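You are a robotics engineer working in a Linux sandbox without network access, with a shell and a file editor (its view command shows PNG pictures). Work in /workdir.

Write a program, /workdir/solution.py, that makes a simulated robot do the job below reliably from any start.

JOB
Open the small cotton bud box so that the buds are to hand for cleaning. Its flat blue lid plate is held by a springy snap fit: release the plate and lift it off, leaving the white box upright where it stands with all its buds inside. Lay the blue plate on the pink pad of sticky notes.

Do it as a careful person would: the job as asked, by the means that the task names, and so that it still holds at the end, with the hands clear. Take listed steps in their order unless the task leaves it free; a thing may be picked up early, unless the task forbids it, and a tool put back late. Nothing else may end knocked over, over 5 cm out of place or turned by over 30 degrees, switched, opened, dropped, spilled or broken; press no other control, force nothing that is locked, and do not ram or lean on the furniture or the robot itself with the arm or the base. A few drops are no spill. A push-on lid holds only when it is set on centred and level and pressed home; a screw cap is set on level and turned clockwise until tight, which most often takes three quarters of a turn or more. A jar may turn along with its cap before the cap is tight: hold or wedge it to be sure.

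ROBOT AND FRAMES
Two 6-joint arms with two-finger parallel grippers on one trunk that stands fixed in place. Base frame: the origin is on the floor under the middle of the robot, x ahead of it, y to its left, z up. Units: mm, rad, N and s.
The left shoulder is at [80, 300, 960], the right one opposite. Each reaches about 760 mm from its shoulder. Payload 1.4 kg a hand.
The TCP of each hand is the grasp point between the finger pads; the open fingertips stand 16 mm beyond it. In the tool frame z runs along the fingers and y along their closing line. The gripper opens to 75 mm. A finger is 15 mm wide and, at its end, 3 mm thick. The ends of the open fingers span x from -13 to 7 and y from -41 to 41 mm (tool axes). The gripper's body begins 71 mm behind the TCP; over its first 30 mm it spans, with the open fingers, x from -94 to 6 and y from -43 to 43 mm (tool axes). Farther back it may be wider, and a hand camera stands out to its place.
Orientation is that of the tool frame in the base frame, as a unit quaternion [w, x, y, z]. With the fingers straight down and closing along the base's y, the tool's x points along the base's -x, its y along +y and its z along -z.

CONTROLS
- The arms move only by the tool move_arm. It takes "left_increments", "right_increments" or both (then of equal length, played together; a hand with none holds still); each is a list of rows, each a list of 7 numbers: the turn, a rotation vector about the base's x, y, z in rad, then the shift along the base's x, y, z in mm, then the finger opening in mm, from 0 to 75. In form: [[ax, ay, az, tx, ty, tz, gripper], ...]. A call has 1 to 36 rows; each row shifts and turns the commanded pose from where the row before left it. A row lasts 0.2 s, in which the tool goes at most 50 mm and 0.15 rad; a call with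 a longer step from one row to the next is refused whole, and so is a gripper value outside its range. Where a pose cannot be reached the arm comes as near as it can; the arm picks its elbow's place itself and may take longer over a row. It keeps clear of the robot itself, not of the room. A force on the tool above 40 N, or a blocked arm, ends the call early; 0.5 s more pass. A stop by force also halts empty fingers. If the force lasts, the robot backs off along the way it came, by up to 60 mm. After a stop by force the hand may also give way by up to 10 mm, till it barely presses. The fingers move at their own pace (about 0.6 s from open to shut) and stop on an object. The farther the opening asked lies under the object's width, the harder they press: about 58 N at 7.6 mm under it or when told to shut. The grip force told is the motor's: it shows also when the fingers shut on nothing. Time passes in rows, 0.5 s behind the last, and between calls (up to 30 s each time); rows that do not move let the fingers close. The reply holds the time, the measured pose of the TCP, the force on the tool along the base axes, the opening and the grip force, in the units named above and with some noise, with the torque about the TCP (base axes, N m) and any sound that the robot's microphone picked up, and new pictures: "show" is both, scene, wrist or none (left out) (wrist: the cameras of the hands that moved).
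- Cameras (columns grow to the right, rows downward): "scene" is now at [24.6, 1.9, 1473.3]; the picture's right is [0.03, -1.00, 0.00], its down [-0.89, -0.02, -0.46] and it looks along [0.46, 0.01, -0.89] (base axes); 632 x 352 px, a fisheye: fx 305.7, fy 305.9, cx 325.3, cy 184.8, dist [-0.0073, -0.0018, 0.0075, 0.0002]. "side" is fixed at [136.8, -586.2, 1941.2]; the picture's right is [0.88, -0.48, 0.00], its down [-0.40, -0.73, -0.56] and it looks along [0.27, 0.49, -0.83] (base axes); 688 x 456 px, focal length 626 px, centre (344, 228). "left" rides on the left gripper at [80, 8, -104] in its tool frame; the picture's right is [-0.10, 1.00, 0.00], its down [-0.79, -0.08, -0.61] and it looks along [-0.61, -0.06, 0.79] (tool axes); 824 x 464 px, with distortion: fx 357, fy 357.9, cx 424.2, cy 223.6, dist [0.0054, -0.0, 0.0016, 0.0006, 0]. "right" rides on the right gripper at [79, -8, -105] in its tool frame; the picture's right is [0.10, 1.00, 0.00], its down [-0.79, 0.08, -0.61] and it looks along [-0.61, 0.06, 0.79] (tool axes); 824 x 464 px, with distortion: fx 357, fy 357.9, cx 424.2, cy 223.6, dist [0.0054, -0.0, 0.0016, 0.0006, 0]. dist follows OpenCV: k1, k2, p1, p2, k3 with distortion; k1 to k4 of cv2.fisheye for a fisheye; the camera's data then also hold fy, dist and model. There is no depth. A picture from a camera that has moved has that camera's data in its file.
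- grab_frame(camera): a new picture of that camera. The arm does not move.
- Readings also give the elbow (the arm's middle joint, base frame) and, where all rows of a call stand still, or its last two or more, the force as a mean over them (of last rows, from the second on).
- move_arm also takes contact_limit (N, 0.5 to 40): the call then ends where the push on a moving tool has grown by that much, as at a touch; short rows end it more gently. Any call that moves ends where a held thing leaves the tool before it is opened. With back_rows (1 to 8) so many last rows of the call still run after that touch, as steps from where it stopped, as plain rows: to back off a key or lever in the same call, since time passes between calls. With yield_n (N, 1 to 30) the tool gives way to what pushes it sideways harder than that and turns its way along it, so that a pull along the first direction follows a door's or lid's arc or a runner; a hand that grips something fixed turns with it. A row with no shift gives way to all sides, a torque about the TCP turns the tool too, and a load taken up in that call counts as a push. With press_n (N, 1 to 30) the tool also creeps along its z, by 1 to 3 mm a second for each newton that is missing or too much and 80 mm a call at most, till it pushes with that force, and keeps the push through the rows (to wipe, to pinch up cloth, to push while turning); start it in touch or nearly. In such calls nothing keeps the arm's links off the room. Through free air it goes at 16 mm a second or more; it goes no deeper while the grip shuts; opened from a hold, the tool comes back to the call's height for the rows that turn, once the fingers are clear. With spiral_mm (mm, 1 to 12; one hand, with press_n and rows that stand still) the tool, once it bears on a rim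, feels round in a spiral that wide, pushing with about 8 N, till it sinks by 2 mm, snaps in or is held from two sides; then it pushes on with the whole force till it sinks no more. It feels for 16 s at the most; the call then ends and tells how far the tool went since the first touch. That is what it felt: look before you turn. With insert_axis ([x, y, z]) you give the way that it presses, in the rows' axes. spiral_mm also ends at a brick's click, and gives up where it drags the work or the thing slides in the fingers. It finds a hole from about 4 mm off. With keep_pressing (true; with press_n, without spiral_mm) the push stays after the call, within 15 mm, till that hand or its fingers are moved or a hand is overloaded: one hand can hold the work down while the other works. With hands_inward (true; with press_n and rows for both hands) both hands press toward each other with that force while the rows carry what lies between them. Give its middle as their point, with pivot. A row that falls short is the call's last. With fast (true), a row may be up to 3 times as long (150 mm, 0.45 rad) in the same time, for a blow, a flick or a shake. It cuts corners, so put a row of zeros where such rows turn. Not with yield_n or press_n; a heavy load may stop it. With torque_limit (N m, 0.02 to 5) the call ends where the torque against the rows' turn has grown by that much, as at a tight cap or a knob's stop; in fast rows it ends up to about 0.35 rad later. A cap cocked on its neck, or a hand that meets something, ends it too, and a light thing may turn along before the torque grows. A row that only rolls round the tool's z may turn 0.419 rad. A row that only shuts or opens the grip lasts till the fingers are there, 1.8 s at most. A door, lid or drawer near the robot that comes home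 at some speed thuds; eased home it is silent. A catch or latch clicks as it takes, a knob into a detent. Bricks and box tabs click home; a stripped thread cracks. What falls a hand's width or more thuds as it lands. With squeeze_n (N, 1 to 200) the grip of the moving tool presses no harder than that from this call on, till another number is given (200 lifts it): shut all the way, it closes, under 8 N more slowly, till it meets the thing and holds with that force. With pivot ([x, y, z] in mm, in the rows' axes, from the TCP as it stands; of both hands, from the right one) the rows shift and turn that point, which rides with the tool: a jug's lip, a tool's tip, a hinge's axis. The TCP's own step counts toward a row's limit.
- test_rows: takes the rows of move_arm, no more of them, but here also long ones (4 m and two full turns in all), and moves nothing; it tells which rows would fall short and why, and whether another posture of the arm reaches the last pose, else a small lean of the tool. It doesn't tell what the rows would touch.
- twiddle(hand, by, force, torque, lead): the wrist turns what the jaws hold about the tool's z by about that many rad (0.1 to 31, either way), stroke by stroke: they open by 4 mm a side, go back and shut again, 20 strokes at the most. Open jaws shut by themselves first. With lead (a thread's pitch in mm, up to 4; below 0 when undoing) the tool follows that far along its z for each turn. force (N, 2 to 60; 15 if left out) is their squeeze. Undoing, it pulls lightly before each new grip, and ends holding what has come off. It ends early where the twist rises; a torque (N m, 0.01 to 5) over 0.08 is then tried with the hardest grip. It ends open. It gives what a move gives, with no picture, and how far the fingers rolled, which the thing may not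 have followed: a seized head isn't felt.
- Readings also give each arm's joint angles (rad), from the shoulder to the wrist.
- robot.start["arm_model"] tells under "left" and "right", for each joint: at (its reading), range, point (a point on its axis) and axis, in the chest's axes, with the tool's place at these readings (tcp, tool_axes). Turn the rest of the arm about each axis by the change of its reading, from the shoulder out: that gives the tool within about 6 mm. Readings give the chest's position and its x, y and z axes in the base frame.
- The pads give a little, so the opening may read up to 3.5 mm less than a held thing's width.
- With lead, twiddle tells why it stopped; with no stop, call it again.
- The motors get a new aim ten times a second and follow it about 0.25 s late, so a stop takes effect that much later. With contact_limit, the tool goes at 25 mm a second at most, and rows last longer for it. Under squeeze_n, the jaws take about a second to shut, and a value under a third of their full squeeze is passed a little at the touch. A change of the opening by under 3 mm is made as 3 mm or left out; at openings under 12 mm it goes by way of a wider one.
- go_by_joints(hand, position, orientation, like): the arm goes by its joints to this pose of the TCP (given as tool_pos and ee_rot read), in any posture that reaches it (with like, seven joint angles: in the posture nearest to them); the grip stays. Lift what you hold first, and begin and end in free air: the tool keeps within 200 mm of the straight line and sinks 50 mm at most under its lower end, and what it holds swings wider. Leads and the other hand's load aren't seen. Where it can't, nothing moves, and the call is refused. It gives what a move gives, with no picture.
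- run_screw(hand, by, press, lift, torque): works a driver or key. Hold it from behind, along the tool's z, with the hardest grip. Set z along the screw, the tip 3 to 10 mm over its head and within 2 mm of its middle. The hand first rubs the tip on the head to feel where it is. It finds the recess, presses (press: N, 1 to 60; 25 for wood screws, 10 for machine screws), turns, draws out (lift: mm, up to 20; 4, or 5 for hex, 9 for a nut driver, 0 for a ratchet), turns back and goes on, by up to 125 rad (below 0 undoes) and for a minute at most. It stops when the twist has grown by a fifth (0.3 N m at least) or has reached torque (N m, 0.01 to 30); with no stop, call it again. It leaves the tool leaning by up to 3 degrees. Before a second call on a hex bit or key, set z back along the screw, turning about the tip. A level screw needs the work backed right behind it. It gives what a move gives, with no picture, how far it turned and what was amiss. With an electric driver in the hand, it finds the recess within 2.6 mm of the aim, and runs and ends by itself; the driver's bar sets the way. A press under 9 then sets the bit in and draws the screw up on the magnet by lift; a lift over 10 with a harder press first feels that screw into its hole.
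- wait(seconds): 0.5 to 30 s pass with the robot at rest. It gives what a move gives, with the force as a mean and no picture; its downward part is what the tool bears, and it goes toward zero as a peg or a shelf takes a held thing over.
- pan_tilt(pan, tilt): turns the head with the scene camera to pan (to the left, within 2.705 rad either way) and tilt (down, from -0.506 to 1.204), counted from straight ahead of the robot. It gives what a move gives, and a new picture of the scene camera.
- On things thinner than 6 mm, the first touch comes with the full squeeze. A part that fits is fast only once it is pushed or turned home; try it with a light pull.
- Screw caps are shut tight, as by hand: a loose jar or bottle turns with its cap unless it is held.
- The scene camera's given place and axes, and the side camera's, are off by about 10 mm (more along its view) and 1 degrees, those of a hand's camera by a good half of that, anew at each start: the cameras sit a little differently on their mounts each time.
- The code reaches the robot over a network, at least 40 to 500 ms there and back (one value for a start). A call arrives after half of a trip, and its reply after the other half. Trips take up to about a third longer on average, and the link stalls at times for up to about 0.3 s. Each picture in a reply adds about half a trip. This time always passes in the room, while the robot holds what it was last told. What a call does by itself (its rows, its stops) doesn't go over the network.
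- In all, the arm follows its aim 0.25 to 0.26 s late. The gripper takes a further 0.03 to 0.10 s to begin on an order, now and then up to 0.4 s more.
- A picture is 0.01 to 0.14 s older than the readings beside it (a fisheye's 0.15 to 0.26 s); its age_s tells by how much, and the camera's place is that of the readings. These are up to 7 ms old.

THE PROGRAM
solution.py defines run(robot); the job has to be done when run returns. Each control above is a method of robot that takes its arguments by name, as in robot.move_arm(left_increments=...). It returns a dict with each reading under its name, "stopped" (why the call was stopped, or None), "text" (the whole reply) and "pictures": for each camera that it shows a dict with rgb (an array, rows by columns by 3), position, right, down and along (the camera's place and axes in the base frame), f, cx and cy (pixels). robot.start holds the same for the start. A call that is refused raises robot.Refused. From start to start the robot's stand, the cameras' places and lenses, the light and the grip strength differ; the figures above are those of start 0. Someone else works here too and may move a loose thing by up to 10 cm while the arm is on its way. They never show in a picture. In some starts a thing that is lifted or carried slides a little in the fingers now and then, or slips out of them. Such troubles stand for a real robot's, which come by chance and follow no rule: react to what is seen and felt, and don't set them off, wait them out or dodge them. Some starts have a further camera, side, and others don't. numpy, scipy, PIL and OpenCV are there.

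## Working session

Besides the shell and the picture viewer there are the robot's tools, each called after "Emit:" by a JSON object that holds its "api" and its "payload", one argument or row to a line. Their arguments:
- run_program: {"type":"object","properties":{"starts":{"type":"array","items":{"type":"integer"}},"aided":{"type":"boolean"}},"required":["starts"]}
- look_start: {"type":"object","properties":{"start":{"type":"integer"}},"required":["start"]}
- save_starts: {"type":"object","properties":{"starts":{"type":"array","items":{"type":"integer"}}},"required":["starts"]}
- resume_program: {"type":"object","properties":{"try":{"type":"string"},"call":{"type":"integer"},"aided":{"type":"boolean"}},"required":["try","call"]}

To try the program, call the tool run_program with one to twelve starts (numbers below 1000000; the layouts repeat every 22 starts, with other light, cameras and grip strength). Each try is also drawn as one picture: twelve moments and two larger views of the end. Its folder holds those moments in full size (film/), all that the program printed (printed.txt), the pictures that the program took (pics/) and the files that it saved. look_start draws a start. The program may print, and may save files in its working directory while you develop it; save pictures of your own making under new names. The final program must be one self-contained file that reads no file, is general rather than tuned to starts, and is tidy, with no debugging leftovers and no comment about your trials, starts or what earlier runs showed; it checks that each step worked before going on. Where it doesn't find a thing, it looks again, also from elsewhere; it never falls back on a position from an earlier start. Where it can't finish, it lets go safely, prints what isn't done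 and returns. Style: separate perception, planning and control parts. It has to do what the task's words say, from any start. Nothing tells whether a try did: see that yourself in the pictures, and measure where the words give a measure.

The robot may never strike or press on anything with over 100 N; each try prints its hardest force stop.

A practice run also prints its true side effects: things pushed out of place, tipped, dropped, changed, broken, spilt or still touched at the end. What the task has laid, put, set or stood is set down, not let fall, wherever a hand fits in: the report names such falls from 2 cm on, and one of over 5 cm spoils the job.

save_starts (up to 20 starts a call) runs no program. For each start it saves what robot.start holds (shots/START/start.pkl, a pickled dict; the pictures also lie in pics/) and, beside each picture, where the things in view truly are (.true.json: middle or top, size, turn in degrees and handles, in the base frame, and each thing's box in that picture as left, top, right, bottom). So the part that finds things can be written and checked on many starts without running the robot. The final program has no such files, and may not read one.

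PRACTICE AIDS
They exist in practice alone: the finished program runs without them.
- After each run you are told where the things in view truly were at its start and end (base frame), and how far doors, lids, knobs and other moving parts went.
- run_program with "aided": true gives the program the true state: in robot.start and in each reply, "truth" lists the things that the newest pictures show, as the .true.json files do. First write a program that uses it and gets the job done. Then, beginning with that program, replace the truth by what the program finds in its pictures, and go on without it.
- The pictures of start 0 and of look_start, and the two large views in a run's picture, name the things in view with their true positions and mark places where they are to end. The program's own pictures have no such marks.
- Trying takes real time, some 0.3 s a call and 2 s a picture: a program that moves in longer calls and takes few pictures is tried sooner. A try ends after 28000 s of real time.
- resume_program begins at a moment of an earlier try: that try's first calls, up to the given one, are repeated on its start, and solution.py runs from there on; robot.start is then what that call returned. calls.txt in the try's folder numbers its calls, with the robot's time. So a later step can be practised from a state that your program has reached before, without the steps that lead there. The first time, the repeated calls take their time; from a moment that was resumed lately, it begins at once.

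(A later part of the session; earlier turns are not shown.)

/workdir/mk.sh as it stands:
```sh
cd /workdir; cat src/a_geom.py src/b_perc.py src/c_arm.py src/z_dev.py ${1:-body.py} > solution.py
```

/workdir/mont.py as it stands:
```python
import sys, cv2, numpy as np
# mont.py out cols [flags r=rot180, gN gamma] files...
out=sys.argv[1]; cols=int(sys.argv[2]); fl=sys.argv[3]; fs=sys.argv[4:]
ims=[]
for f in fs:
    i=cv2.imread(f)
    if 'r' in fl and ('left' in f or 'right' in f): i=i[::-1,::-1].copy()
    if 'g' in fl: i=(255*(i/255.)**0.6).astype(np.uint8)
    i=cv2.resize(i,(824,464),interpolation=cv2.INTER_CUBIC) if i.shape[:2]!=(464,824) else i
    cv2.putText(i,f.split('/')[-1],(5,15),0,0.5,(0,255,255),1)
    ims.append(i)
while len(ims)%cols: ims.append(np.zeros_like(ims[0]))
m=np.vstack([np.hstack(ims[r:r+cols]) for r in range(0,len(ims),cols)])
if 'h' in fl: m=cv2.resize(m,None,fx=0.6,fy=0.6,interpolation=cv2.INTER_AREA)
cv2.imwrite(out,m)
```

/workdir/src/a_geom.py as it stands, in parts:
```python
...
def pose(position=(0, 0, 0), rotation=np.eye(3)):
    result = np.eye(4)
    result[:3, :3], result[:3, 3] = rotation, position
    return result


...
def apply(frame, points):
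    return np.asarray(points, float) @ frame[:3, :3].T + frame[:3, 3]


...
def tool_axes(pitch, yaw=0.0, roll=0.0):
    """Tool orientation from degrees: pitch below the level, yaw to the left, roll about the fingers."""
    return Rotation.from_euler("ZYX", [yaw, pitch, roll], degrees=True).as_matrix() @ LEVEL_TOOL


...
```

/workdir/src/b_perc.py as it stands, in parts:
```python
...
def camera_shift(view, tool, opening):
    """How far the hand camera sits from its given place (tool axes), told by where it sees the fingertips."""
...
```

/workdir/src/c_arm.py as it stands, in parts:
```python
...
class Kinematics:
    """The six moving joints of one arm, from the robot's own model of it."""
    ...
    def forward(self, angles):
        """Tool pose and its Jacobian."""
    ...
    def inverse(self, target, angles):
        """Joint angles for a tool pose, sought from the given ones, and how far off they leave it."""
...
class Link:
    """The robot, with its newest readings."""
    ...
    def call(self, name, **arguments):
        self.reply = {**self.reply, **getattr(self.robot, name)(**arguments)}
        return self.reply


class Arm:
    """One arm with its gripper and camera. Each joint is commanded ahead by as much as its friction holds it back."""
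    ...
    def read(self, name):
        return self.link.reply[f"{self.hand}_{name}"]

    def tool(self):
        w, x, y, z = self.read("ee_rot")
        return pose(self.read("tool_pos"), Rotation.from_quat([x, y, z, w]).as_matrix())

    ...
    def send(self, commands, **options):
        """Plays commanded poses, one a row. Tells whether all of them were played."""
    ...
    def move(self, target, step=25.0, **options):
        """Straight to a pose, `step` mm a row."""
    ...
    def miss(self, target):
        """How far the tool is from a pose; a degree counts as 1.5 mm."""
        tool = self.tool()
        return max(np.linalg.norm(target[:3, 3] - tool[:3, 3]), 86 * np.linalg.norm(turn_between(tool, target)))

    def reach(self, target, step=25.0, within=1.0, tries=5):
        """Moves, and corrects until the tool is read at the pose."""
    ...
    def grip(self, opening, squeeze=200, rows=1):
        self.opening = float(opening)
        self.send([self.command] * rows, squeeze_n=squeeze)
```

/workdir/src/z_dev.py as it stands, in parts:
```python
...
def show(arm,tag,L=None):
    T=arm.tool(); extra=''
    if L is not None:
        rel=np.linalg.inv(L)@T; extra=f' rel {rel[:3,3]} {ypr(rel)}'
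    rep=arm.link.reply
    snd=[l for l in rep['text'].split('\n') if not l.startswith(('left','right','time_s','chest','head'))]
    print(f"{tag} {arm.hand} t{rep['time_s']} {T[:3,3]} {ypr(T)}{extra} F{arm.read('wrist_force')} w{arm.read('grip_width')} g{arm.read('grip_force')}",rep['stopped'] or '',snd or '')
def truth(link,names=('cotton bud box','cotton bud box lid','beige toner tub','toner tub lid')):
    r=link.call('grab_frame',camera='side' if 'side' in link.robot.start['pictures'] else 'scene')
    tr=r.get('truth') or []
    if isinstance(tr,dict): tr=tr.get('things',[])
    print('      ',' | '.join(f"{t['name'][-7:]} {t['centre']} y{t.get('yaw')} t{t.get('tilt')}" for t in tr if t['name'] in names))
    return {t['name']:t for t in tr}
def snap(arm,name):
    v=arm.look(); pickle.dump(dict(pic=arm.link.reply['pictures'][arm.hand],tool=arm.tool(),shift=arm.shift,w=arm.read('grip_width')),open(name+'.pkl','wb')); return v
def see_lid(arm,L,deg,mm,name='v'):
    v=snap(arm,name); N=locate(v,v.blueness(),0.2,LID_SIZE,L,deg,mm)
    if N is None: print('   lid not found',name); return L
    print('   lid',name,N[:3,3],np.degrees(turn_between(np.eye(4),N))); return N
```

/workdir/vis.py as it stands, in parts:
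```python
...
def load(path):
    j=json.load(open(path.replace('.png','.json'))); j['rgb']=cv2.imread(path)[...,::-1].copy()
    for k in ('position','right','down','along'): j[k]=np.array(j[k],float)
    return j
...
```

View /workdir/m0.png

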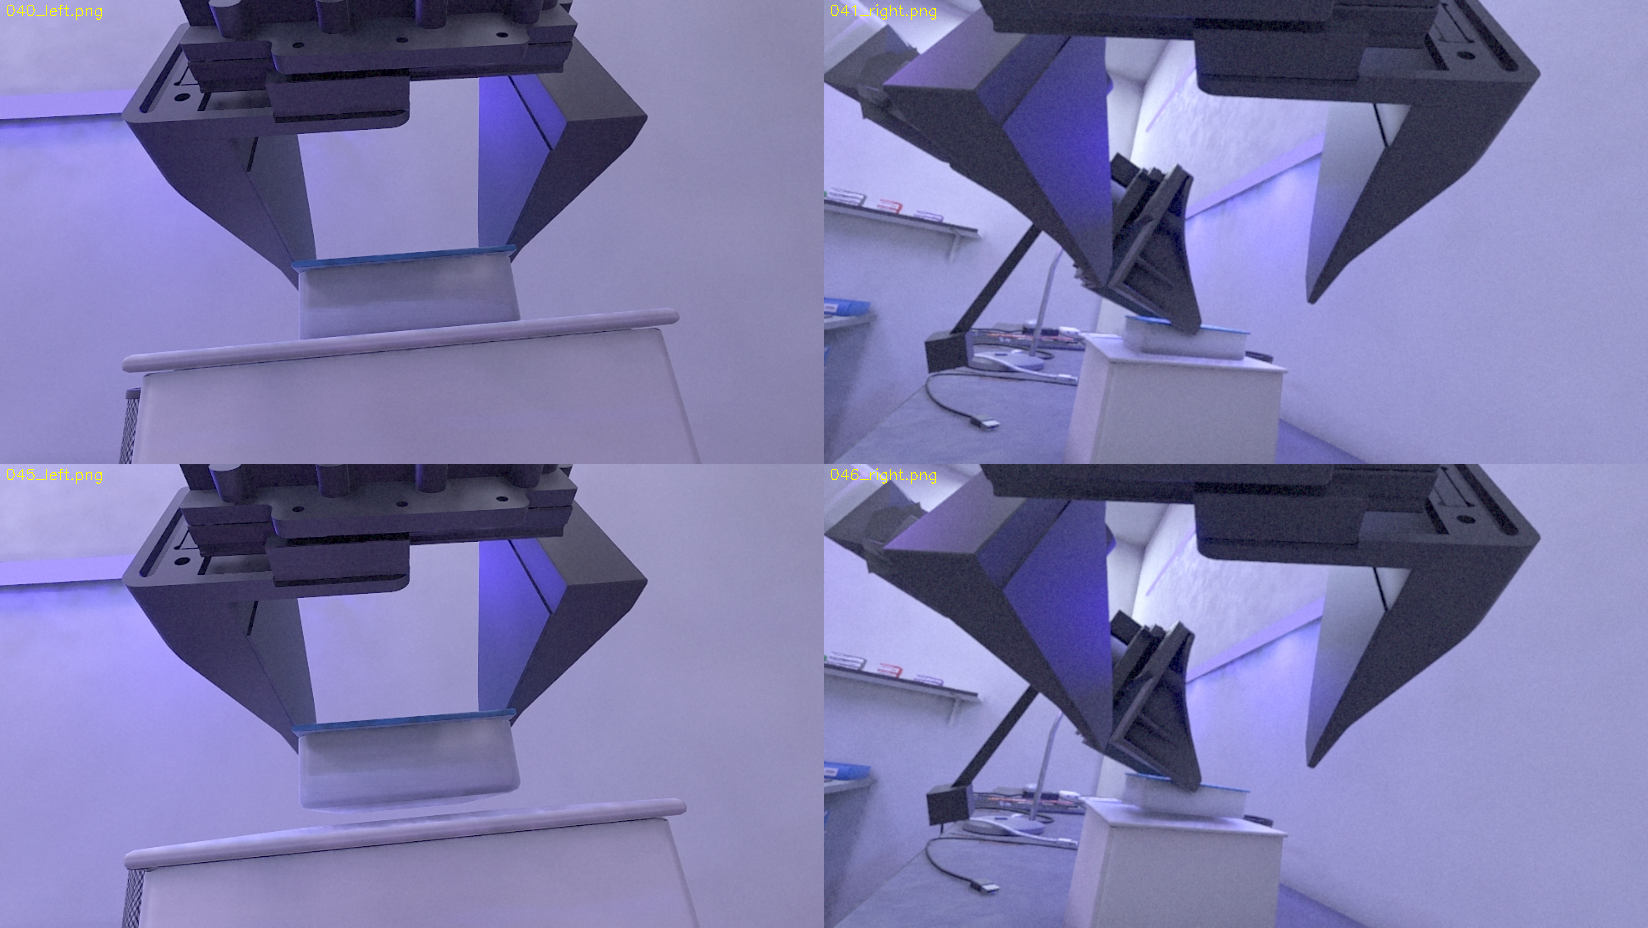

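```bash
cd /workdir; cat > body.py <<'E'
def run(robot):
    link=Link(robot); A=Arm(link,'left'); B=Arm(link,'right')
    link.call('pan_tilt',pan=0.05,tilt=0.8)
    c=np.array(truth(link)['cotton bud box lid']['centre'])
    for arm,s in ((A,1),(B,-1)):
        arm.move(pose((420,300*s,980),tool_axes(70)))
        arm.move(pose((560,230*s,1080),tool_axes(15,-10*s)))
        v=snap(arm,'cal'+arm.hand); arm.shift=camera_shift(v,arm.tool(),arm.read('grip_width')); print(arm.shift)
    B.move(pose(c+(-50,-130,10),tool_axes(22,70)))
    L=pose(c+(0,0,2))
    A.move(L@pose((-110,0,75),tool_axes(40))); L=see_lid(A,L,4,15,'v1')
    T=L@pose((-75,0,3),tool_axes(20)); A.reach(T,10)
    L=see_lid(A,L,(2,0.5,0.5),4,'v3')
    for k,(x,z,p) in enumerate([(-22,1,20),(-22,-4,20),(-22,-11,20),(-5,-9,20),(-35,-15,5),(-45,-15,5),(-50,-15,5)]):
        T=L@pose((x,0,z),tool_axes(p))
        A.reach(T,3,1.2); see_lid(A,L,(1,0.5,0.5),4,f'v4{k}'); show(A,'in',L)
        ws=[]
        for f in (4,15,30,200):
            A.grip(0,f,rows=2); ws.append((A.read('grip_width'),A.read('grip_force')))
        print('GRIP',x,z,p,ws); snap(B,f'b{k}'); truth(link)
        A.grip(75,rows=2)
E
sh mk.sh
```

```text
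(no output)
```

Emit:
{"api": "run_program", "payload": {
  "starts": [0],
  "aided": true
}}

```text
start 0: the program ran to its end; ended at 115 s after 84 calls; force stops 0; side effects: cotton bud box tipped; cotton bud1 tipped; cotton bud2 tipped; cotton bud3 tipped; cotton bud4 tipped; cotton bud5 tipped; picture: runs/009_start0/film.png
truly, at the start (base frame, mm): cotton bud box middle [680.0, 70.0, 921.0], turned 0.0 degrees; black USB plug middle [543.0, 243.0, 804.0], turned -59.0 degrees; black USB lead middle [568.0, 411.0, 802.0]; sticky notes middle [530.0, 70.0, 805.0], turned 0.0 degrees; second white USB plug middle [644.0, 489.0, 804.0], turned -23.0 degrees; white USB lead middle [524.0, 605.0, 809.0]; toner tub lid middle [680.0, 70.0, 907.0], turned 0.0 degrees; cotton bud box lid middle [680.0, 70.0, 932.0], turned 0.0 degrees; beige toner tub middle [680.0, 70.0, 853.0], turned 0.0 degrees; inspection lamp middle [600.0, 623.0, 955.0], turned 20.0 degrees; second black USB plug middle [786.0, 334.0, 804.0], turned -42.0 degrees; dark grey laptop middle [564.0, 280.0, 521.0], turned -90.0 degrees; black laptop lid middle [568.0, 242.0, 510.0], turned to -0.0 degrees (shut 0.0, open 135.0); black laptop middle [568.0, 242.0, 497.0], turned -91.0 degrees
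truly, at the end (base frame, mm): cotton bud box middle [780.0, 32.0, 845.0], turned 2.0 degrees; toner tub lid middle [680.0, 74.0, 907.0], turned -1.0 degrees; beige toner tub middle [680.0, 74.0, 853.0], turned -1.0 degrees; sticky notes middle [530.0, 70.0, 805.0], turned 0.0 degrees; cotton bud box lid middle [791.0, 32.0, 846.0], turned 2.0 degrees; black USB plug middle [543.0, 243.0, 804.0], turned -59.0 degrees; pen pot middle [860.0, 250.0, 849.0], turned 0.0 degrees; second black USB plug middle [786.0, 334.0, 804.0], turned -42.0 degrees; black USB lead middle [568.0, 411.0, 802.0]; glue gun middle [632.0, -29.0, 505.0], turned 0.0 degrees; second white USB plug middle [644.0, 489.0, 804.0], turned -23.0 degrees; black laptop lid middle [568.0, 242.0, 510.0], turned to -0.0 degrees (shut 0.0, open 135.0)
truly, parts that move: black laptop lid turns from 0 (shut) to 135 (open) degrees: -0 at the start, -0 to -0 on the way, -0 at the end
(0.0, 10.2), (0.0, 10.3), (0.0, 10.4), (0.0, 10.2)]
       bud box [739.0, 66.0, 921.0] y-41.0 t0 | tub lid [680.0, 70.0, 907.0] y0.0 t0 | box lid [739.0, 66.0, 932.0] y-41.0 t0 | ner tub [680.0, 70.0, 853.0] y0.0 t0
   lid not found v41
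in left t36.4 [660.4  65.  945. ] [18.5 -0.8 -5.1] rel [-22.7  -0.5  -3.2] [20.1  0.1  0.2] F[-0.1, 0.3, 2.1] w75.0 g0.1  ['taken']
GRIP -22 -4 20 [(0.0, 0.1), (0.0, 0.1), (0.0, 0.1), (0.0, 0.0)]
       bud box [739.0, 66.0, 921.0] y-41.0 t0 | tub lid [680.0, 70.0, 907.0] y0.0 t0 | box lid [739.0, 66.0, 932.0] y-41.0 t0 | ner tub [680.0, 70.0, 853.0] y0.0 t0
   lid not found v42
in left t47.8 [661.1  65.8 937.4] [18.5 -0.7 -5.2] rel [-22.2   1.  -10.8] [20.1  0.1  0.1] F[-1.2, -0.9, 2.0] w75.0 g0.1  ['taken']
GRIP -22 -11 20 [(0.0, 0.1), (0.0, 0.1), (0.0, 0.0), (0.0, 0.0)]
       bud box [739.0, 66.0, 921.0] y-41.0 t0 | tub lid [680.0, 70.0, 907.0] y0.0 t0 | box lid [739.0, 66.0, 932.0] y-41.0 t0 | ner tub [680.0, 70.0, 853.0] y0.0 t0
   lid not found v43
in left t61.0 [678.1  65.6 938.6] [18.5 -1.1 -5.4] rel [ -5.2   0.4 -10. ] [20.1 -0.3 -0. ] F[-5.6, 3.2, 1.0] w74.6 g0.1  ['taken']
GRIP -5 -9 20 [(0.0, 0.0), (0.0, 0.0), (0.0, 0.0), (0.0, 0.1)]
       bud box [780.0, 32.0, 845.0] y2.0 t87 | tub lid [680.0, 71.0, 907.0] y0.0 t0 | ner tub [680.0, 71.0, 853.0] y0.0 t0 | box lid [791.0, 32.0, 846.0] y2.0 t87
   lid not found v44
in left t80.3 [648.   64.4 932.1] [ 3.8  0.6 -4.9] rel [-35.5   0.2 -15.8] [5.2 0.  0.1] F[4.2, -2.3, -1.8] w75.0 g0.0  ['taken']
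GRIP -35 -15 5 [(0.0, 0.1), (0.0, 0.1), (0.0, 0.0), (0.0, 0.1)]
       bud box [780.0, 32.0, 845.0] y2.0 t87 | tub lid [680.0, 71.0, 907.0] y0.0 t0 | ner tub [680.0, 71.0, 853.0] y0.0 t0 | box lid [791.0, 32.0, 846.0] y2.0 t87
   lid not found v45
in left t92.9 [638.3  64.8 932.2] [ 3.8  0.6 -4.9] rel [-45.1   0.8 -15.4] [5.2 0.  0.1] F[0.7, 0.4, -3.8] w75.0 g0.1  ['taken']
GRIP -45 -15 5 [(0.0, 0.2), (0.0, 0.1), (0.0, 0.0), (0.0, 0.0)]
       bud box [780.0, 32.0, 845.0] y2.0 t87 | tub lid [680.0, 74.0, 907.0] y-1.0 t0 | ner tub [680.0, 74.0, 853.0] y-1.0 t0 | box lid [791.0, 32.0, 846.0] y2.0 t87
   lid not found v46
in left t104.7 [633.2  64.4 931.9] [ 3.6  0.7 -5. ] rel [-50.3   0.5 -15.6] [5.1 0.1 0.1] F[5.4, -2.0, -1.3] w75.0 g0.1  ['taken']
GRIP -50 -15 5 [(0.0, 0.1), (0.0, 0.0), (0.0, 0.0), (0.0, 0.1)]
       bud box [780.0, 32.0, 845.0] y2.0 t87 | tub lid [680.0, 74.0, 907.0] y-1.0 t0 | ner tub [680.0, 74.0, 853.0] y-1.0 t0 | box lid [791.0, 32.0, 846.0] y2.0 t87
```

```bash
cd /workdir; P=runs/009_start0/pics; head -9 runs/009_start0/printed.txt; python3 mont.py m0.png 2 rgh $(ls $P/0*_left.png  | grep -v 000_ | head -4 | tail -2); cat runs/009_start0/calls.txt | head -30 | tr '\n' ';'
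```

```text
       bud box [680.0, 70.0, 921.0] y0.0 t0 | tub lid [680.0, 70.0, 907.0] y0.0 t0 | box lid [680.0, 70.0, 932.0] y0.0 t0 | ner tub [680.0, 70.0, 853.0] y0.0 t0
[-6.4  1.3 -6.1]
[-12.1  -4.9   5. ]
   lid v1 [685.2  61.9 944.1] [-4.7 -1.3  0.8]
   lid v3 [683.   66.2 948.8] [-5.  -1.5  0.9]
   lid v40 [687.9  61.9 943.1] [-9.  -1.3  0.6]
in left t24.9 [661.5  66.1 948.6] [18.7 -0.9 -5.2] rel [-21.5   0.3   0.4] [20.3 -0.1  0.2] F[-5.9, 2.0, 0.7] w75.0 g0.1  ['taken']
GRIP -22 1 20 [(0.0, 10.2), (0.0, 10.3), (0.0, 10.4), (0.0, 10.2)]
       bud box [739.0, 66.0, 921.0] y-41.0 t0 | tub lid [680.0, 70.0, 907.0] y0.0 t0 | box lid [739.0, 66.0, 932.0] y-41.0 t0 | ner tub [680.0, 70.0, 853.0] y0.0 t0
1 1.3 s pan_tilt;2 1.4 s grab_frame;3 3.0 s move_arm;4 5.7 s move_arm;5 5.8 s grab_frame;6 7.5 s move_arm;7 10.2 s move_arm;8 10.3 s grab_frame;9 13.3 s move_arm;10 15.5 s move_arm;11 15.6 s grab_frame;12 18.4 s move_arm;13 19.4 s move_arm;14 20.4 s move_arm;15 20.5 s grab_frame;16 24.9 s move_arm;17 25.0 s grab_frame;18 30.7 s move_arm;19 31.6 s move_arm;20 32.6 s move_arm;21 33.6 s move_arm;22 33.6 s grab_frame;23 33.8 s grab_frame;24 35.2 s move_arm;25 36.4 s move_arm;26 36.4 s grab_frame;27 41.9 s move_arm;28 42.9 s move_arm;29 43.9 s move_arm;30 44.8 s move_arm;
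```

View /workdir/m0.png

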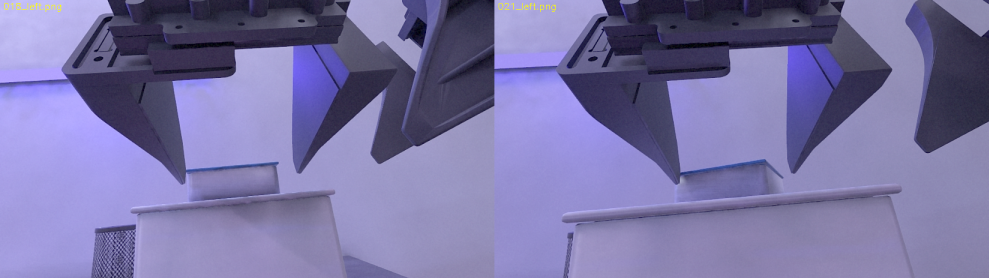

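```bash
cd /workdir; cat >> src/z_dev.py <<'E'
def setup(robot):
    link=Link(robot); A=Arm(link,'left'); B=Arm(link,'right')
    link.call('pan_tilt',pan=0.05,tilt=0.8)
    c=np.array(truth(link)['cotton bud box lid']['centre'])
    for arm,s in ((A,1),(B,-1)):
        arm.move(pose((420,300*s,980),tool_axes(70)))
        arm.move(pose((560,230*s,1080),tool_axes(15,-10*s)))
        v=snap(arm,'cal'+arm.hand); arm.shift=camera_shift(v,arm.tool(),arm.read('grip_width')); print(arm.shift)
    return link,A,B,c
def align(A,L,rel,step=10,name='al',tol=1.3):
    for i in range(4):
        A.reach(L@rel,step); L=see_lid(A,L,(1.5,0.5,0.5),4,name)
        if A.miss(L@rel)<tol*2 and abs((np.linalg.inv(L)@A.tool())[1,3]-rel[1,3])<tol: break
    show(A,'aligned',L); return L
E
cat > body.py <<'E'
def run(robot):
    link,A,B,c=setup(robot)
    B.move(pose(c+(-30,-160,10),tool_axes(22,65)))
    L=pose(c+(0,0,2))
    A.move(L@pose((-110,0,75),tool_axes(40))); L=see_lid(A,L,4,15,'v1')
    L=align(A,L,pose((-75,0,3),tool_axes(20)))
    for k,(x,z,p) in enumerate([(-22,1,20),(-22,-4,20),(-22,-11,20),(-5,-9,20),(-35,-13,5),(-45,-13,5),(-50,-13,5)]):
        T=L@pose((x,0,z),tool_axes(p))
        A.reach(T,3,1.2); see_lid(A,L,(1,0.5,0.5),4,f'v4{k}'); show(A,'in',L)
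        ws=[]
        for f in (4,15,30,200):
            A.grip(55,f,rows=2); ws.append((A.read('grip_width'),A.read('grip_force')))
        print('GRIP',x,z,p,ws); snap(B,f'b{k}'); truth(link)
        A.grip(75,rows=2)
        if ws[-1][0]<60: return
E
sh mk.sh
```

```text
(no output)
```

Emit:
{"api": "run_program", "payload": {
  "starts": [0],
  "aided": true
}}

```text
start 0: the program ran to its end; ended at 98 s after 97 calls; force stops 0; side effects: none; picture: runs/010_start0/film.png
truly, at the start (base frame, mm): cotton bud box middle [680.0, 70.0, 921.0], turned 0.0 degrees; black USB plug middle [543.0, 243.0, 804.0], turned -59.0 degrees; black USB lead middle [568.0, 411.0, 802.0]; sticky notes middle [530.0, 70.0, 805.0], turned 0.0 degrees; second white USB plug middle [644.0, 489.0, 804.0], turned -23.0 degrees; white USB lead middle [524.0, 605.0, 809.0]; toner tub lid middle [680.0, 70.0, 907.0], turned 0.0 degrees; cotton bud box lid middle [680.0, 70.0, 932.0], turned 0.0 degrees; beige toner tub middle [680.0, 70.0, 853.0], turned 0.0 degrees; inspection lamp middle [600.0, 623.0, 955.0], turned 20.0 degrees; second black USB plug middle [786.0, 334.0, 804.0], turned -42.0 degrees; dark grey laptop middle [564.0, 280.0, 521.0], turned -90.0 degrees; black laptop lid middle [568.0, 242.0, 510.0], turned to -0.0 degrees (shut 0.0, open 135.0); black laptop middle [568.0, 242.0, 497.0], turned -91.0 degrees
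truly, at the end (base frame, mm): cotton bud box middle [681.0, 69.0, 921.0], turned 0.0 degrees; cotton bud box lid middle [681.0, 69.0, 932.0], turned 0.0 degrees; toner tub lid middle [680.0, 70.0, 907.0], turned 0.0 degrees; beige toner tub middle [680.0, 70.0, 853.0], turned 0.0 degrees; sticky notes middle [530.0, 70.0, 805.0], turned 0.0 degrees; black USB plug middle [543.0, 243.0, 804.0], turned -59.0 degrees; pen pot middle [860.0, 250.0, 849.0], turned 0.0 degrees; second black USB plug middle [786.0, 334.0, 804.0], turned -42.0 degrees; black USB lead middle [568.0, 411.0, 802.0]; glue gun middle [632.0, -29.0, 505.0], turned 0.0 degrees; second white USB plug middle [644.0, 489.0, 804.0], turned -23.0 degrees
truly, parts that move: black laptop lid turns from 0 (shut) to 135 (open) degrees: -0 at the start, -0 to -0 on the way, -0 at the end
.0 t0 | tub lid [680.0, 70.0, 907.0] y0.0 t0 | ner tub [680.0, 70.0, 853.0] y0.0 t0
   lid v41 [680.   69.2 947.2] [-4.9 -1.6  1.2]
in left t40.7 [659.5  69.  942.8] [18.6 -0.5 -5.3] rel [-21.7   1.   -4.2] [20.1  0.1 -0. ] F[-6.5, 2.8, 0.9] w75.0 g0.1  ['taken']
GRIP -22 -4 20 [(67.9, 6.2), (67.6, 15.6), (67.3, 27.5), (67.0, 56.1)]
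       bud box [680.0, 71.0, 921.0] y0.0 t0 | box lid [680.0, 71.0, 932.0] y0.0 t0 | tub lid [680.0, 70.0, 907.0] y0.0 t0 | ner tub [680.0, 70.0, 853.0] y0.0 t0
   lid v42 [679.3  69.6 947. ] [-4.9 -1.6  1.1]
in left t50.4 [659.5  67.1 936.1] [18.5 -0.8 -5.5] rel [-21.9  -0.3 -11. ] [20.1 -0.2 -0.2] F[-0.2, 0.4, 1.7] w75.0 g0.1  ['taken']
GRIP -22 -11 20 [(67.3, 9.1), (67.2, 16.0), (67.0, 27.3), (66.7, 56.4)]
       bud box [681.0, 70.0, 921.0] y1.0 t0 | box lid [681.0, 70.0, 932.0] y1.0 t0 | tub lid [680.0, 70.0, 907.0] y0.0 t0 | ner tub [680.0, 70.0, 853.0] y0.0 t0
   lid v43 [675.4  72.4 944.3] [-4.8 -1.6  1.3]
in left t58.4 [676.1  68.  939.7] [18.3 -0.7 -5.6] rel [-5.2 -0.  -7.8] [19.8 -0.  -0.3] F[-6.4, 2.4, 0.1] w75.0 g0.0  ['taken']
GRIP -5 -9 20 [(67.9, 6.5), (67.5, 16.0), (67.3, 27.8), (67.0, 56.8)]
       bud box [681.0, 69.0, 921.0] y1.0 t0 | box lid [681.0, 69.0, 932.0] y1.0 t0 | tub lid [680.0, 70.0, 907.0] y0.0 t0 | ner tub [680.0, 70.0, 853.0] y0.0 t0
   lid not found v44
in left t73.2 [646.1  67.6 933.5] [ 3.4  0.7 -5. ] rel [-35.4   0.7 -13.2] [ 4.9 -0.1  0. ] F[-3.2, 2.2, -1.0] w75.0 g0.1  ['taken']
GRIP -35 -13 5 [(67.7, 6.3), (67.3, 15.7), (67.1, 27.4), (67.0, 56.9)]
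       bud box [680.0, 70.0, 921.0] y0.0 t0 | box lid [680.0, 70.0, 932.0] y0.0 t0 | tub lid [680.0, 70.0, 907.0] y0.0 t0 | ner tub [680.0, 70.0, 853.0] y0.0 t0
   lid not found v45
in left t84.1 [635.9  66.  933.3] [ 3.6  0.6 -5.2] rel [-45.6  -0.7 -13.3] [ 5.1 -0.1 -0.1] F[0.2, -0.8, 0.8] w75.0 g0.1  ['taken']
GRIP -45 -13 5 [(67.5, 8.0), (67.3, 15.9), (67.1, 28.4), (66.8, 56.6)]
       bud box [680.0, 69.0, 921.0] y0.0 t0 | box lid [680.0, 69.0, 932.0] y0.0 t0 | tub lid [680.0, 70.0, 907.0] y0.0 t0 | ner tub [680.0, 70.0, 853.0] y0.0 t0
   lid v46 [678.3  68.5 949.8] [-5.7 -1.7  1. ]
in left t92.3 [631.9  67.4 933.2] [ 3.6  0.9 -5.1] rel [-49.6   0.8 -13.2] [ 5.1  0.2 -0. ] F[-1.4, 1.2, 1.1] w75.0 g0.1  ['taken']
GRIP -50 -13 5 [(67.5, 8.4), (67.2, 15.2), (67.0, 27.7), (66.7, 55.9)]
       bud box [681.0, 69.0, 921.0] y0.0 t0 | box lid [681.0, 69.0, 932.0] y0.0 t0 | tub lid [680.0, 70.0, 907.0] y0.0 t0 | ner tub [680.0, 70.0, 853.0] y0.0 t0
```

```bash
cd /workdir; grep GRIP runs/010_start0/printed.txt | head -1; python3 - <<'E'
import pickle,cv2,numpy as np
o=[]
for k in (0,2,3,4,5,6):
    im=pickle.load(open(f'/workdir/runs/010_start0/b{k}.pkl','rb'))['pic']['rgb'][::-1,::-1,::-1]
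    im=(255*(im/255.)**0.55).astype(np.uint8)
    o.append(cv2.resize(im[200:380,230:500],None,fx=2.2,fy=2.2,interpolation=cv2.INTER_CUBIC))
cv2.imwrite('/workdir/m0.png',np.vstack([np.hstack(o[:3]),np.hstack(o[3:])]))
E
```

```text
GRIP -22 1 20 [(67.7, 6.6), (67.3, 15.5), (67.1, 27.8), (67.0, 57.0)]
```

View /workdir/m0.png

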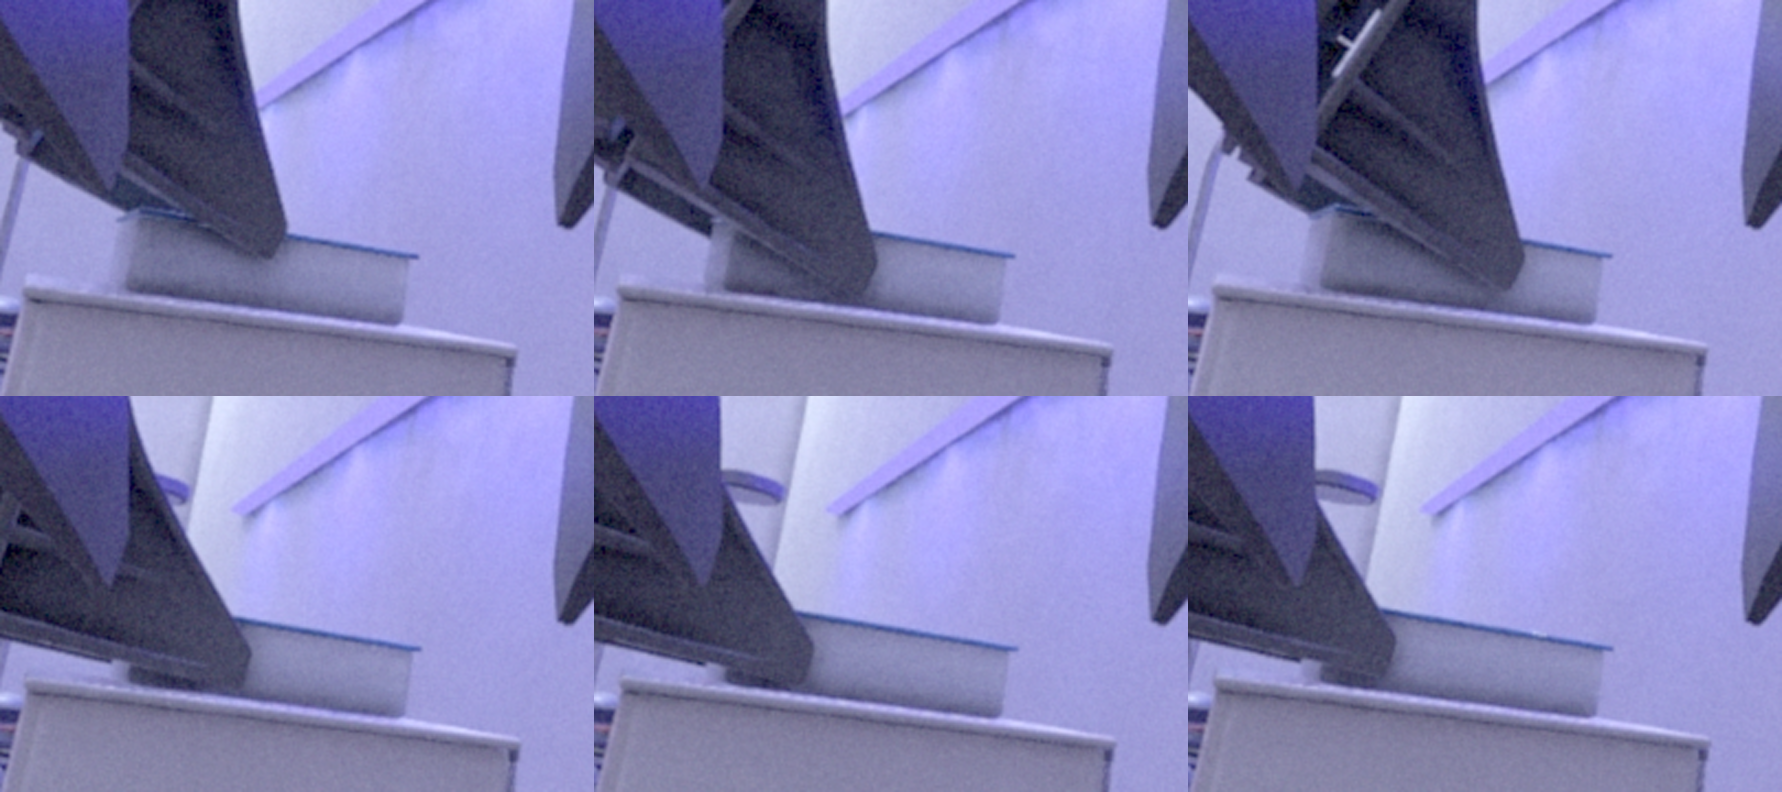

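```bash
cd /workdir; cat > t3.py <<'E'
import pickle
for f in 'a_geom b_perc c_arm'.split(): exec(open(f'src/{f}.py').read())
np.set_printoptions(precision=2,suppress=True,linewidth=170)
S=pickle.load(open('shots/0/start.pkl','rb')); K=Kinematics(S,'left')
log=pickle.load(open('runs/006_start0/log.pkl','rb'))
D=[];T=[]
for l in log:
    if l['tag']!='press': continue
    q=K.inverse(pose(l['pose'][0],l['pose'][1]),np.array(l['q'])[K.used])[0]; qc=K.inverse(pose(*l['cmd']),q)[0]
    J=K.forward(q)[1]; tau=-J[:3].T@np.array(l['F'])/1000
    D.append(qc-q);T.append(tau)
    print(1000*(qc-q),tau)
D=np.array(D);T=np.array(T)
print([np.polyfit(D[-7:,j],T[-7:,j],1) for j in range(6)])
E
python3 t3.py | tail -10
```

```text
[ -1.05 115.04   7.15   5.44  21.66  -5.84] [ 0.77 10.43  2.31  1.4  -0.45  0.1 ]
[ -1.35 127.66   6.76  -7.1   18.71  -6.78] [ 0.41 11.26  2.01  1.3  -0.38  0.09]
[0. 0. 0. 0. 0. 0.] [ 0.32  0.59  0.12  0.07 -0.11  0.03]
[  0.22  11.69   3.04 -14.72   0.19   0.11] [ 0.19  2.86  1.07  0.58 -0.1   0.02]
[ -0.22  24.44   4.59 -29.04  -0.19  -0.11] [ 0.37  3.78  1.54  0.83 -0.17  0.03]
[ -0.82  36.76   4.33 -39.7   -3.72  -0.93] [ 0.22  5.33  2.12  1.15 -0.15  0.02]
[ -1.12  49.69   6.85 -56.91  -2.67   0.37] [-0.03  6.96  2.55  1.4  -0.11  0.01]
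[ -1.96  62.5    6.45 -68.26  -8.12   0.39] [-0.34  8.42  3.02  1.66 -0.06 -0.01]
[ -1.52  75.54   5.73 -80.55  -7.74   0.62] [-0.01  9.34  2.45  1.44 -0.2   0.03]
[array([266.56,   0.31]), array([114.59,   1.06]), array([406.53,   0.04]), array([-18.26,   0.27]), array([-0.07, -0.13]), array([-7.04,  0.02])]
```

```bash
cd /workdir; cat > geo.py <<'E'
import pickle
for f in 'a_geom b_perc c_arm'.split(): exec(open(f'src/{f}.py').read())
from scipy.spatial import cKDTree
np.set_printoptions(precision=1,suppress=True,linewidth=170)
S=pickle.load(open('shots/0/start.pkl','rb')); KK={h:Kinematics(S,h) for h in ('left','right')}
def finger(w,s,n=18):
    P=[]
    for z in np.r_[16,15,14,13,np.linspace(12,-68,n)]:
        xl=5-(16-z)*0.12; xu=np.interp(-z,[-16,22,40,55,68],[-7,-45,-62,-80,-85]); th=np.interp(-z,[-16,0,40,68],[2.6,7,24,32])
        for x in np.linspace(xu,xl,7):
            for y in (0,th): P.append((x,s*(w/2+y),z))
    return np.array(P)
def boxp(lo,hi,n=6):
    g=np.stack(np.meshgrid(*[np.linspace(a,b,n) for a,b in zip(lo,hi)]),-1).reshape(-1,3); return g
def handpts(w):
    cam=boxp((68,-18,-120),(94,18,-100),4); stalk=np.linspace((-10,0,-140),(75,0,-115),12)
    a=np.linspace(0,6.28,14); cyl=np.array([(-43+33*np.cos(t),33*np.sin(t),z) for t in a for z in np.linspace(-100,-200,8)])
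    return np.vstack([finger(w,1),finger(w,-1),boxp((-94,-43,-101),(6,43,-71),9),cam,stalk,cyl])
def reach(h,T):
    K=KK[h]; q,e=K.inverse(T,np.array([0.4,0.9,1.3,-0.3,1.6,0])); 
    return e,q
def ramp(P):
    # side = +y; wall at the least y
    y0=P[:,1].min(); lead=P[np.argmin(P[:,1])]
    from scipy.spatial import ConvexHull
    Q=P[P[:,1]<y0+25][:,1:]; h=Q[ConvexHull(Q).vertices]
    for a,b in zip(h,np.roll(h,-1,0)):
        if (a[0]-y0-0.9)*(b[0]-y0-0.9)<=0 and b[0]<a[0]:
            return np.degrees(np.arctan2(a[1]-b[1],a[0]-b[0])),lead
    return None,lead
if __name__=='__main__':
    TA=pose((-34,0,-5),tool_axes(12,0,-8)); PA=apply(TA,handpts(69)); tree=cKDTree(PA)
    for c in [(730,20,934),(680,70,934)]: print('A',reach('right',pose(c)@TA))
    for roll,w in [(0,0),(-45,0),(-70,0),(-90,0),(45,0),(70,0),(90,0),(-90,20),(90,20)]:
      for yaw in (-45,-55,-65,-75):
        for pitch in (0,12):
            R=tool_axes(pitch,yaw,roll); P=handpts(w)@R.T
            F=(np.vstack([finger(w,1),finger(w,-1)]) if w==0 else finger(w,1 if roll<0 else -1))@R.T
            sl,lead=ramp(F); t=np.array([8,33,-6])-lead; P=P+t
            tub=P[(abs(P[:,0])<72)&(abs(P[:,1])<60)][:,2].min()+24
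            e,q=reach('left',pose((730,20,934))@pose(t,R))
            print(roll,w,yaw,pitch,'ramp %.0f'%sl,'clear %.0f'%tree.query(P)[0].min(),'tub %.0f'%tub,'low %.0f'%(P[:,2].min()+134),'err %.0f elbow %.2f'%(e,q[2]))
E
python3 geo.py
```

```text
A (np.float64(0.004545578493267716), array([ 0.6,  1.2,  0.8, -0.2,  2.2,  0. ]))
A (np.float64(4.879939545000388e-05), array([ 0.7,  1.1,  0.9, -0.2,  2.3,  0. ]))
0 0 -45 0 ramp 66 clear 1 tub 6 low 27 err 0 elbow 1.10
0 0 -45 12 ramp 77 clear 1 tub 6 low 53 err 0 elbow 0.94
0 0 -55 0 ramp 59 clear 8 tub 6 low 27 err 0 elbow 0.88
0 0 -55 12 ramp 70 clear 3 tub 6 low 53 err 0 elbow 0.66
0 0 -65 0 ramp 53 clear 16 tub 6 low 27 err 0 elbow 0.39
0 0 -65 12 ramp 65 clear 15 tub 6 low 53 err 14 elbow 0.50
0 0 -75 0 ramp 49 clear 20 tub 6 low 27 err 28 elbow 0.08
0 0 -75 12 ramp 61 clear 20 tub 6 low 53 err 43 elbow 0.51
-45 0 -45 0 ramp 55 clear 11 tub 11 low 51 err 0 elbow 0.90
-45 0 -45 12 ramp 60 clear 3 tub 14 low 76 err 0 elbow 0.70
-45 0 -55 0 ramp 60 clear 17 tub 11 low 51 err 0 elbow 0.41
-45 0 -55 12 ramp 68 clear 17 tub 14 low 76 err 15 elbow 0.33
-45 0 -65 0 ramp 67 clear 20 tub 11 low 51 err 27 elbow 0.47
-45 0 -65 12 ramp 77 clear 21 tub 14 low 76 err 44 elbow 0.33
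-45 0 -75 0 ramp 75 clear 23 tub 11 low 51 err 58 elbow 0.44
-45 0 -75 12 ramp 52 clear 24 tub 14 low 76 err 76 elbow 0.33
-70 0 -45 0 ramp 28 clear 17 tub 6 low 78 err 0 elbow 0.82
-70 0 -45 12 ramp 43 clear 11 tub 12 low 103 err 0 elbow 0.68
-70 0 -55 0 ramp 32 clear 20 tub 7 low 78 err 6 elbow 0.51
-70 0 -55 12 ramp 38 clear 21 tub 12 low 103 err 18 elbow 0.33
-70 0 -65 0 ramp 41 clear 22 tub 7 low 78 err 38 elbow 0.38
-70 0 -65 12 ramp 45 clear 23 tub 12 low 103 err 50 elbow 0.21
-70 0 -75 0 ramp 55 clear 24 tub 7 low 78 err 69 elbow 0.33
-70 0 -75 12 ramp 62 clear 25 tub 12 low 103 err 83 elbow 0.20
-90 0 -45 0 ramp 23 clear 11 tub 4 low 85 err 0 elbow 0.79
-90 0 -45 12 ramp 37 clear 6 tub 10 low 101 err 0 elbow 0.72
-90 0 -55 0 ramp 21 clear 21 tub 6 low 85 err 9 elbow 0.08
-90 0 -55 12 ramp 34 clear 20 tub 10 low 101 err 16 elbow 0.33
-90 0 -65 0 ramp 18 clear 23 tub 4 low 82 err 41 elbow 0.33
-90 0 -65 12 ramp 32 clear 23 tub 11 low 101 err 49 elbow 0.19
-90 0 -75 0 ramp 18 clear 25 tub 8 low 85 err 72 elbow 0.14
-90 0 -75 12 ramp 31 clear 25 tub 11 low 101 err 84 elbow 0.19
45 0 -45 0 ramp 88 clear 1 tub 2 low 46 err 0 elbow 1.22
45 0 -45 12 ramp 61 clear 2 tub -31 low 25 err 42 elbow 0.23
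45 0 -55 0 ramp 61 clear 1 tub 4 low 46 err 0 elbow 1.09
45 0 -55 12 ramp 77 clear 1 tub 10 low 72 err 0 elbow 0.95
45 0 -65 0 ramp 67 clear 2 tub 5 low 46 err 0 elbow 0.85
45 0 -65 12 ramp 66 clear 1 tub 10 low 72 err 0 elbow 0.64
45 0 -75 0 ramp 75 clear 10 tub 5 low 46 err 2 elbow 0.03
45 0 -75 12 ramp 61 clear 7 tub 10 low 72 err 22 elbow 0.15
70 0 -45 0 ramp 76 clear 1 tub -4 low 78 err 33 elbow 0.50
70 0 -45 12 ramp 84 clear 1 tub 0 low 89 err 41 elbow 0.42
70 0 -55 0 ramp 78 clear 1 tub 6 low 79 err 0 elbow 1.14
70 0 -55 12 ramp 77 clear 1 tub 12 low 104 err 0 elbow 1.05
70 0 -65 0 ramp 51 clear 4 tub 8 low 79 err 0 elbow 0.94
70 0 -65 12 ramp 65 clear 2 tub 8 low 99 err 0 elbow 0.85
70 0 -75 0 ramp 42 clear 8 tub 8 low 79 err 0 elbow 0.56
70 0 -75 12 ramp 56 clear 7 tub 8 low 99 err 6 elbow 0.03
90 0 -45 0 ramp 44 clear 1 tub -25 low 85 err 33 elbow 0.16
90 0 -45 12 ramp 64 clear 1 tub -48 low 62 err 32 elbow 0.17
90 0 -55 0 ramp 58 clear 1 tub -7 low 85 err 0 elbow 1.16
90 0 -55 12 ramp 75 clear 0 tub 3 low 101 err 0 elbow 1.11
90 0 -65 0 ramp 37 clear 2 tub -4 low 85 err 0 elbow 0.96
90 0 -65 12 ramp 56 clear 1 tub 6 low 101 err 0 elbow 0.89
90 0 -75 0 ramp 26 clear 9 tub 2 low 85 err 0 elbow 0.61
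90 0 -75 12 ramp 42 clear 8 tub 9 low 101 err 5 elbow 0.28
-90 20 -45 0 ramp 0 clear 11 tub 4 low 95 err 0 elbow 0.80
-90 20 -45 12 ramp 15 clear 6 tub 12 low 114 err 0 elbow 0.67
-90 20 -55 0 ramp 0 clear 21 tub 6 low 95 err 9 elbow 0.08
-90 20 -55 12 ramp 13 clear 18 tub 12 low 114 err 19 elbow 0.33
-90 20 -65 0 ramp 0 clear 23 tub 6 low 95 err 41 elbow 0.33
-90 20 -65 12 ramp 13 clear 23 tub 13 low 114 err 51 elbow 0.18
-90 20 -75 0 ramp 0 clear 25 tub 8 low 95 err 69 elbow 0.23
-90 20 -75 12 ramp 12 clear 25 tub 13 low 114 err 86 elbow 0.19
90 20 -45 0 ramp -0 clear 1 tub 13 low 123 err 32 elbow 0.16
90 20 -45 12 ramp 36 clear 1 tub -11 low 99 err 37 elbow 0.09
90 20 -55 0 ramp 0 clear 1 tub -7 low 95 err 0 elbow 1.16
90 20 -55 12 ramp 44 clear 1 tub 6 low 114 err 0 elbow 1.09
90 20 -65 0 ramp -0 clear 2 tub -4 low 95 err 0 elbow 0.97
90 20 -65 12 ramp 24 clear 1 tub 8 low 114 err 0 elbow 0.86
90 20 -75 0 ramp 0 clear 8 tub 2 low 95 err 0 elbow 0.62
90 20 -75 12 ramp 17 clear 2 tub 11 low 114 err 38 elbow 0.25
```

```bash
cd /workdir; python3 - <<'E'
s=open('src/c_arm.py').read()
s+='''
    STIFFNESS = np.array([80.0, 80.0, 80.0, 10.0, 10.0, 10.0])   # N m / rad

    def bear(self, target, force, rows=5, **options):
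        """Commands the pose plus what makes the soft joints press there with a force (N, base axes)."""
        angles = self.angles(target)
        give = self.model.forward(angles)[1][:3].T @ np.array(force) / 1000 / self.STIFFNESS
        start, end = self.angles(self.command), angles + self.lag.mean(0) + give
        return self.send([self.model.forward(start + (end - start) * (i + 1) / rows)[0] for i in range(rows)], **options)
'''
open('src/c_arm.py','w').write(s)
s=open('src/z_dev.py').read()
s=s.replace('''    rep=arm.link.reply
''','''    rep=arm.link.reply
    q=arm.angles(); LOG.append((arm.hand,arm.angles(arm.command)-q,arm.model.forward(q)[1],arm.read('wrist_force'),arm.read('moment'))); pickle.dump(LOG,open('log.pkl','wb'))
''').replace('def ypr','LOG=[]\ndef ypr')
open('src/z_dev.py','w').write(s)
E
cat > body.py <<'E'
def hookpose(x,y,z,R,w):
    return pose(np.array([x,y,z])-R@np.array([5,w/2,16]),R)
def run(robot):
    link,B,A,c=setup(robot)
    L=pose(c+(0,0,2))
    w=24; RB=tool_axes(10,-55,-85)
    B.move(L@pose((-70,70,70),tool_axes(40,-45))); LB=see_lid(B,L,4,15,'b1')
    B.opening=w
    B.move(LB@hookpose(-10,85,30,RB,w)); LB=see_lid(B,LB,2,6,'b2')
    B.reach(LB@hookpose(10,55,-8,RB,w),8); LB=see_lid(B,LB,(1,1,1),4,'b3'); B.reach(LB@hookpose(10,55,-8,RB,w),8); show(B,'standoff',LB)
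    B.move(LB@hookpose(-5,110,10,RB,w))
    A.move(L@pose((-115,0,70),tool_axes(35))); LA=see_lid(A,L,4,15,'a1')
    LA=align(A,LA,pose((-78,0,-4),tool_axes(12,0,-8)))
    A.reach(LA@pose((-36,0,-5),tool_axes(12,0,-8)),3); show(A,'in',LA); see_lid(A,LA,(1,0.5,0.5),4,'a4')
    A.grip(55,8,rows=2); show(A,'grip',LA); truth(link)
    A.grip(55,30,rows=2); show(A,'grip',LA); truth(link)
    TA=A.tool()
    for f in (4,8,12):
        A.bear(TA,(0,0,-f)); show(A,'press',LA)
    truth(link); snap(A,'a5')
    B.reach(LB@hookpose(10,55,-8,RB,w),8); show(B,'standoff',LB); snap(B,'b4')
    for y in (45,38,34,32,30):
        B.move(LB@hookpose(10,y,-8,RB,w),2); show(B,f'to {y}',LB); print('     hook',apply(np.linalg.inv(LB)@B.tool(),[5,w/2,16]))
    snap(B,'b5'); snap(A,'a6'); truth(link)
    pickle.dump((LA,LB,A.command,B.command,A.shift,B.shift,A.lag,B.lag),open('state.pkl','wb'))
E
sh mk.sh
```

```text
(no output)
```

Emit:
{"api": "run_program", "payload": {
  "starts": [0],
  "aided": true
}}

```text
start 0: the program crashed; ended at 25 s after 19 calls; force stops 0; side effects: none; picture: runs/011_start0/film.png
truly, at the start (base frame, mm): cotton bud box middle [680.0, 70.0, 921.0], turned 0.0 degrees; black USB plug middle [543.0, 243.0, 804.0], turned -59.0 degrees; black USB lead middle [568.0, 411.0, 802.0]; sticky notes middle [530.0, 70.0, 805.0], turned 0.0 degrees; second white USB plug middle [644.0, 489.0, 804.0], turned -23.0 degrees; white USB lead middle [524.0, 605.0, 809.0]; toner tub lid middle [680.0, 70.0, 907.0], turned 0.0 degrees; cotton bud box lid middle [680.0, 70.0, 932.0], turned 0.0 degrees; beige toner tub middle [680.0, 70.0, 853.0], turned 0.0 degrees; inspection lamp middle [600.0, 623.0, 955.0], turned 20.0 degrees; second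 black USB plug middle [786.0, 334.0, 804.0], turned -42.0 degrees; dark grey laptop middle [564.0, 280.0, 521.0], turned -90.0 degrees; black laptop lid middle [568.0, 242.0, 510.0], turned to -0.0 degrees (shut 0.0, open 135.0); black laptop middle [568.0, 242.0, 497.0], turned -91.0 degrees
truly, at the end (base frame, mm): cotton bud box middle [680.0, 70.0, 921.0], turned 0.0 degrees; cotton bud box lid middle [680.0, 70.0, 932.0], turned 0.0 degrees; toner tub lid middle [680.0, 70.0, 907.0], turned 0.0 degrees; beige toner tub middle [680.0, 70.0, 853.0], turned 0.0 degrees; black USB plug middle [543.0, 243.0, 804.0], turned -59.0 degrees; pen pot middle [860.0, 250.0, 849.0], turned 0.0 degrees; second black USB plug middle [786.0, 334.0, 804.0], turned -42.0 degrees; sticky notes middle [530.0, 70.0, 805.0], turned 0.0 degrees; black USB lead middle [568.0, 411.0, 802.0]; second white USB plug middle [644.0, 489.0, 804.0], turned -23.0 degrees; inspection lamp middle [600.0, 623.0, 955.0], turned 20.0 degrees
truly, parts that move: black laptop lid turns from 0 (shut) to 135 (open) degrees: -0 at the start, -0 to -0 on the way, -0 at the end
       bud box [680.0, 70.0, 921.0] y0.0 t0 | tub lid [680.0, 70.0, 907.0] y0.0 t0 | box lid [680.0, 70.0, 932.0] y0.0 t0 | ner tub [680.0, 70.0, 853.0] y0.0 t0
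[-6.3  1.5 -6.3]
[-12.2  -5.    5. ]
   lid b1 [682.5  61.8 946.3] [-2.9 -0.5  0.5]
   lid not found b2
   lid b3 [682.2  63.9 946.6] [-2.7 -1.1  0.5]
standoff left t23.6 [687.5 132.7 950.3] [  7.4 -54.6 -85.9] rel [ 6.  68.5  6.8] [ 10.2 -54.9 -85.2] F[-7.0, -0.8, 1.6] w24.3 g0.2  
Traceback (most recent call last):
  File "solution.py", line 447, in run
    A.move(L@pose((-115,0,70),tool_axes(35))); LA=see_lid(A,L,4,15,'a1')
    ~~~~~~^^^^^^^^^^^^^^^^^^^^^^^^^^^^^^^^^^^
  File "solution.py", line 349, in move
    path = self.joint_path(target, step)
  File "solution.py", line 343, in joint_path
    raise Failure(f"the {self.hand} hand cannot reach {np.round(target[:3, 3])}")
<run_path>.Failure: the right hand cannot reach [ 565.   70. 1004.]
```

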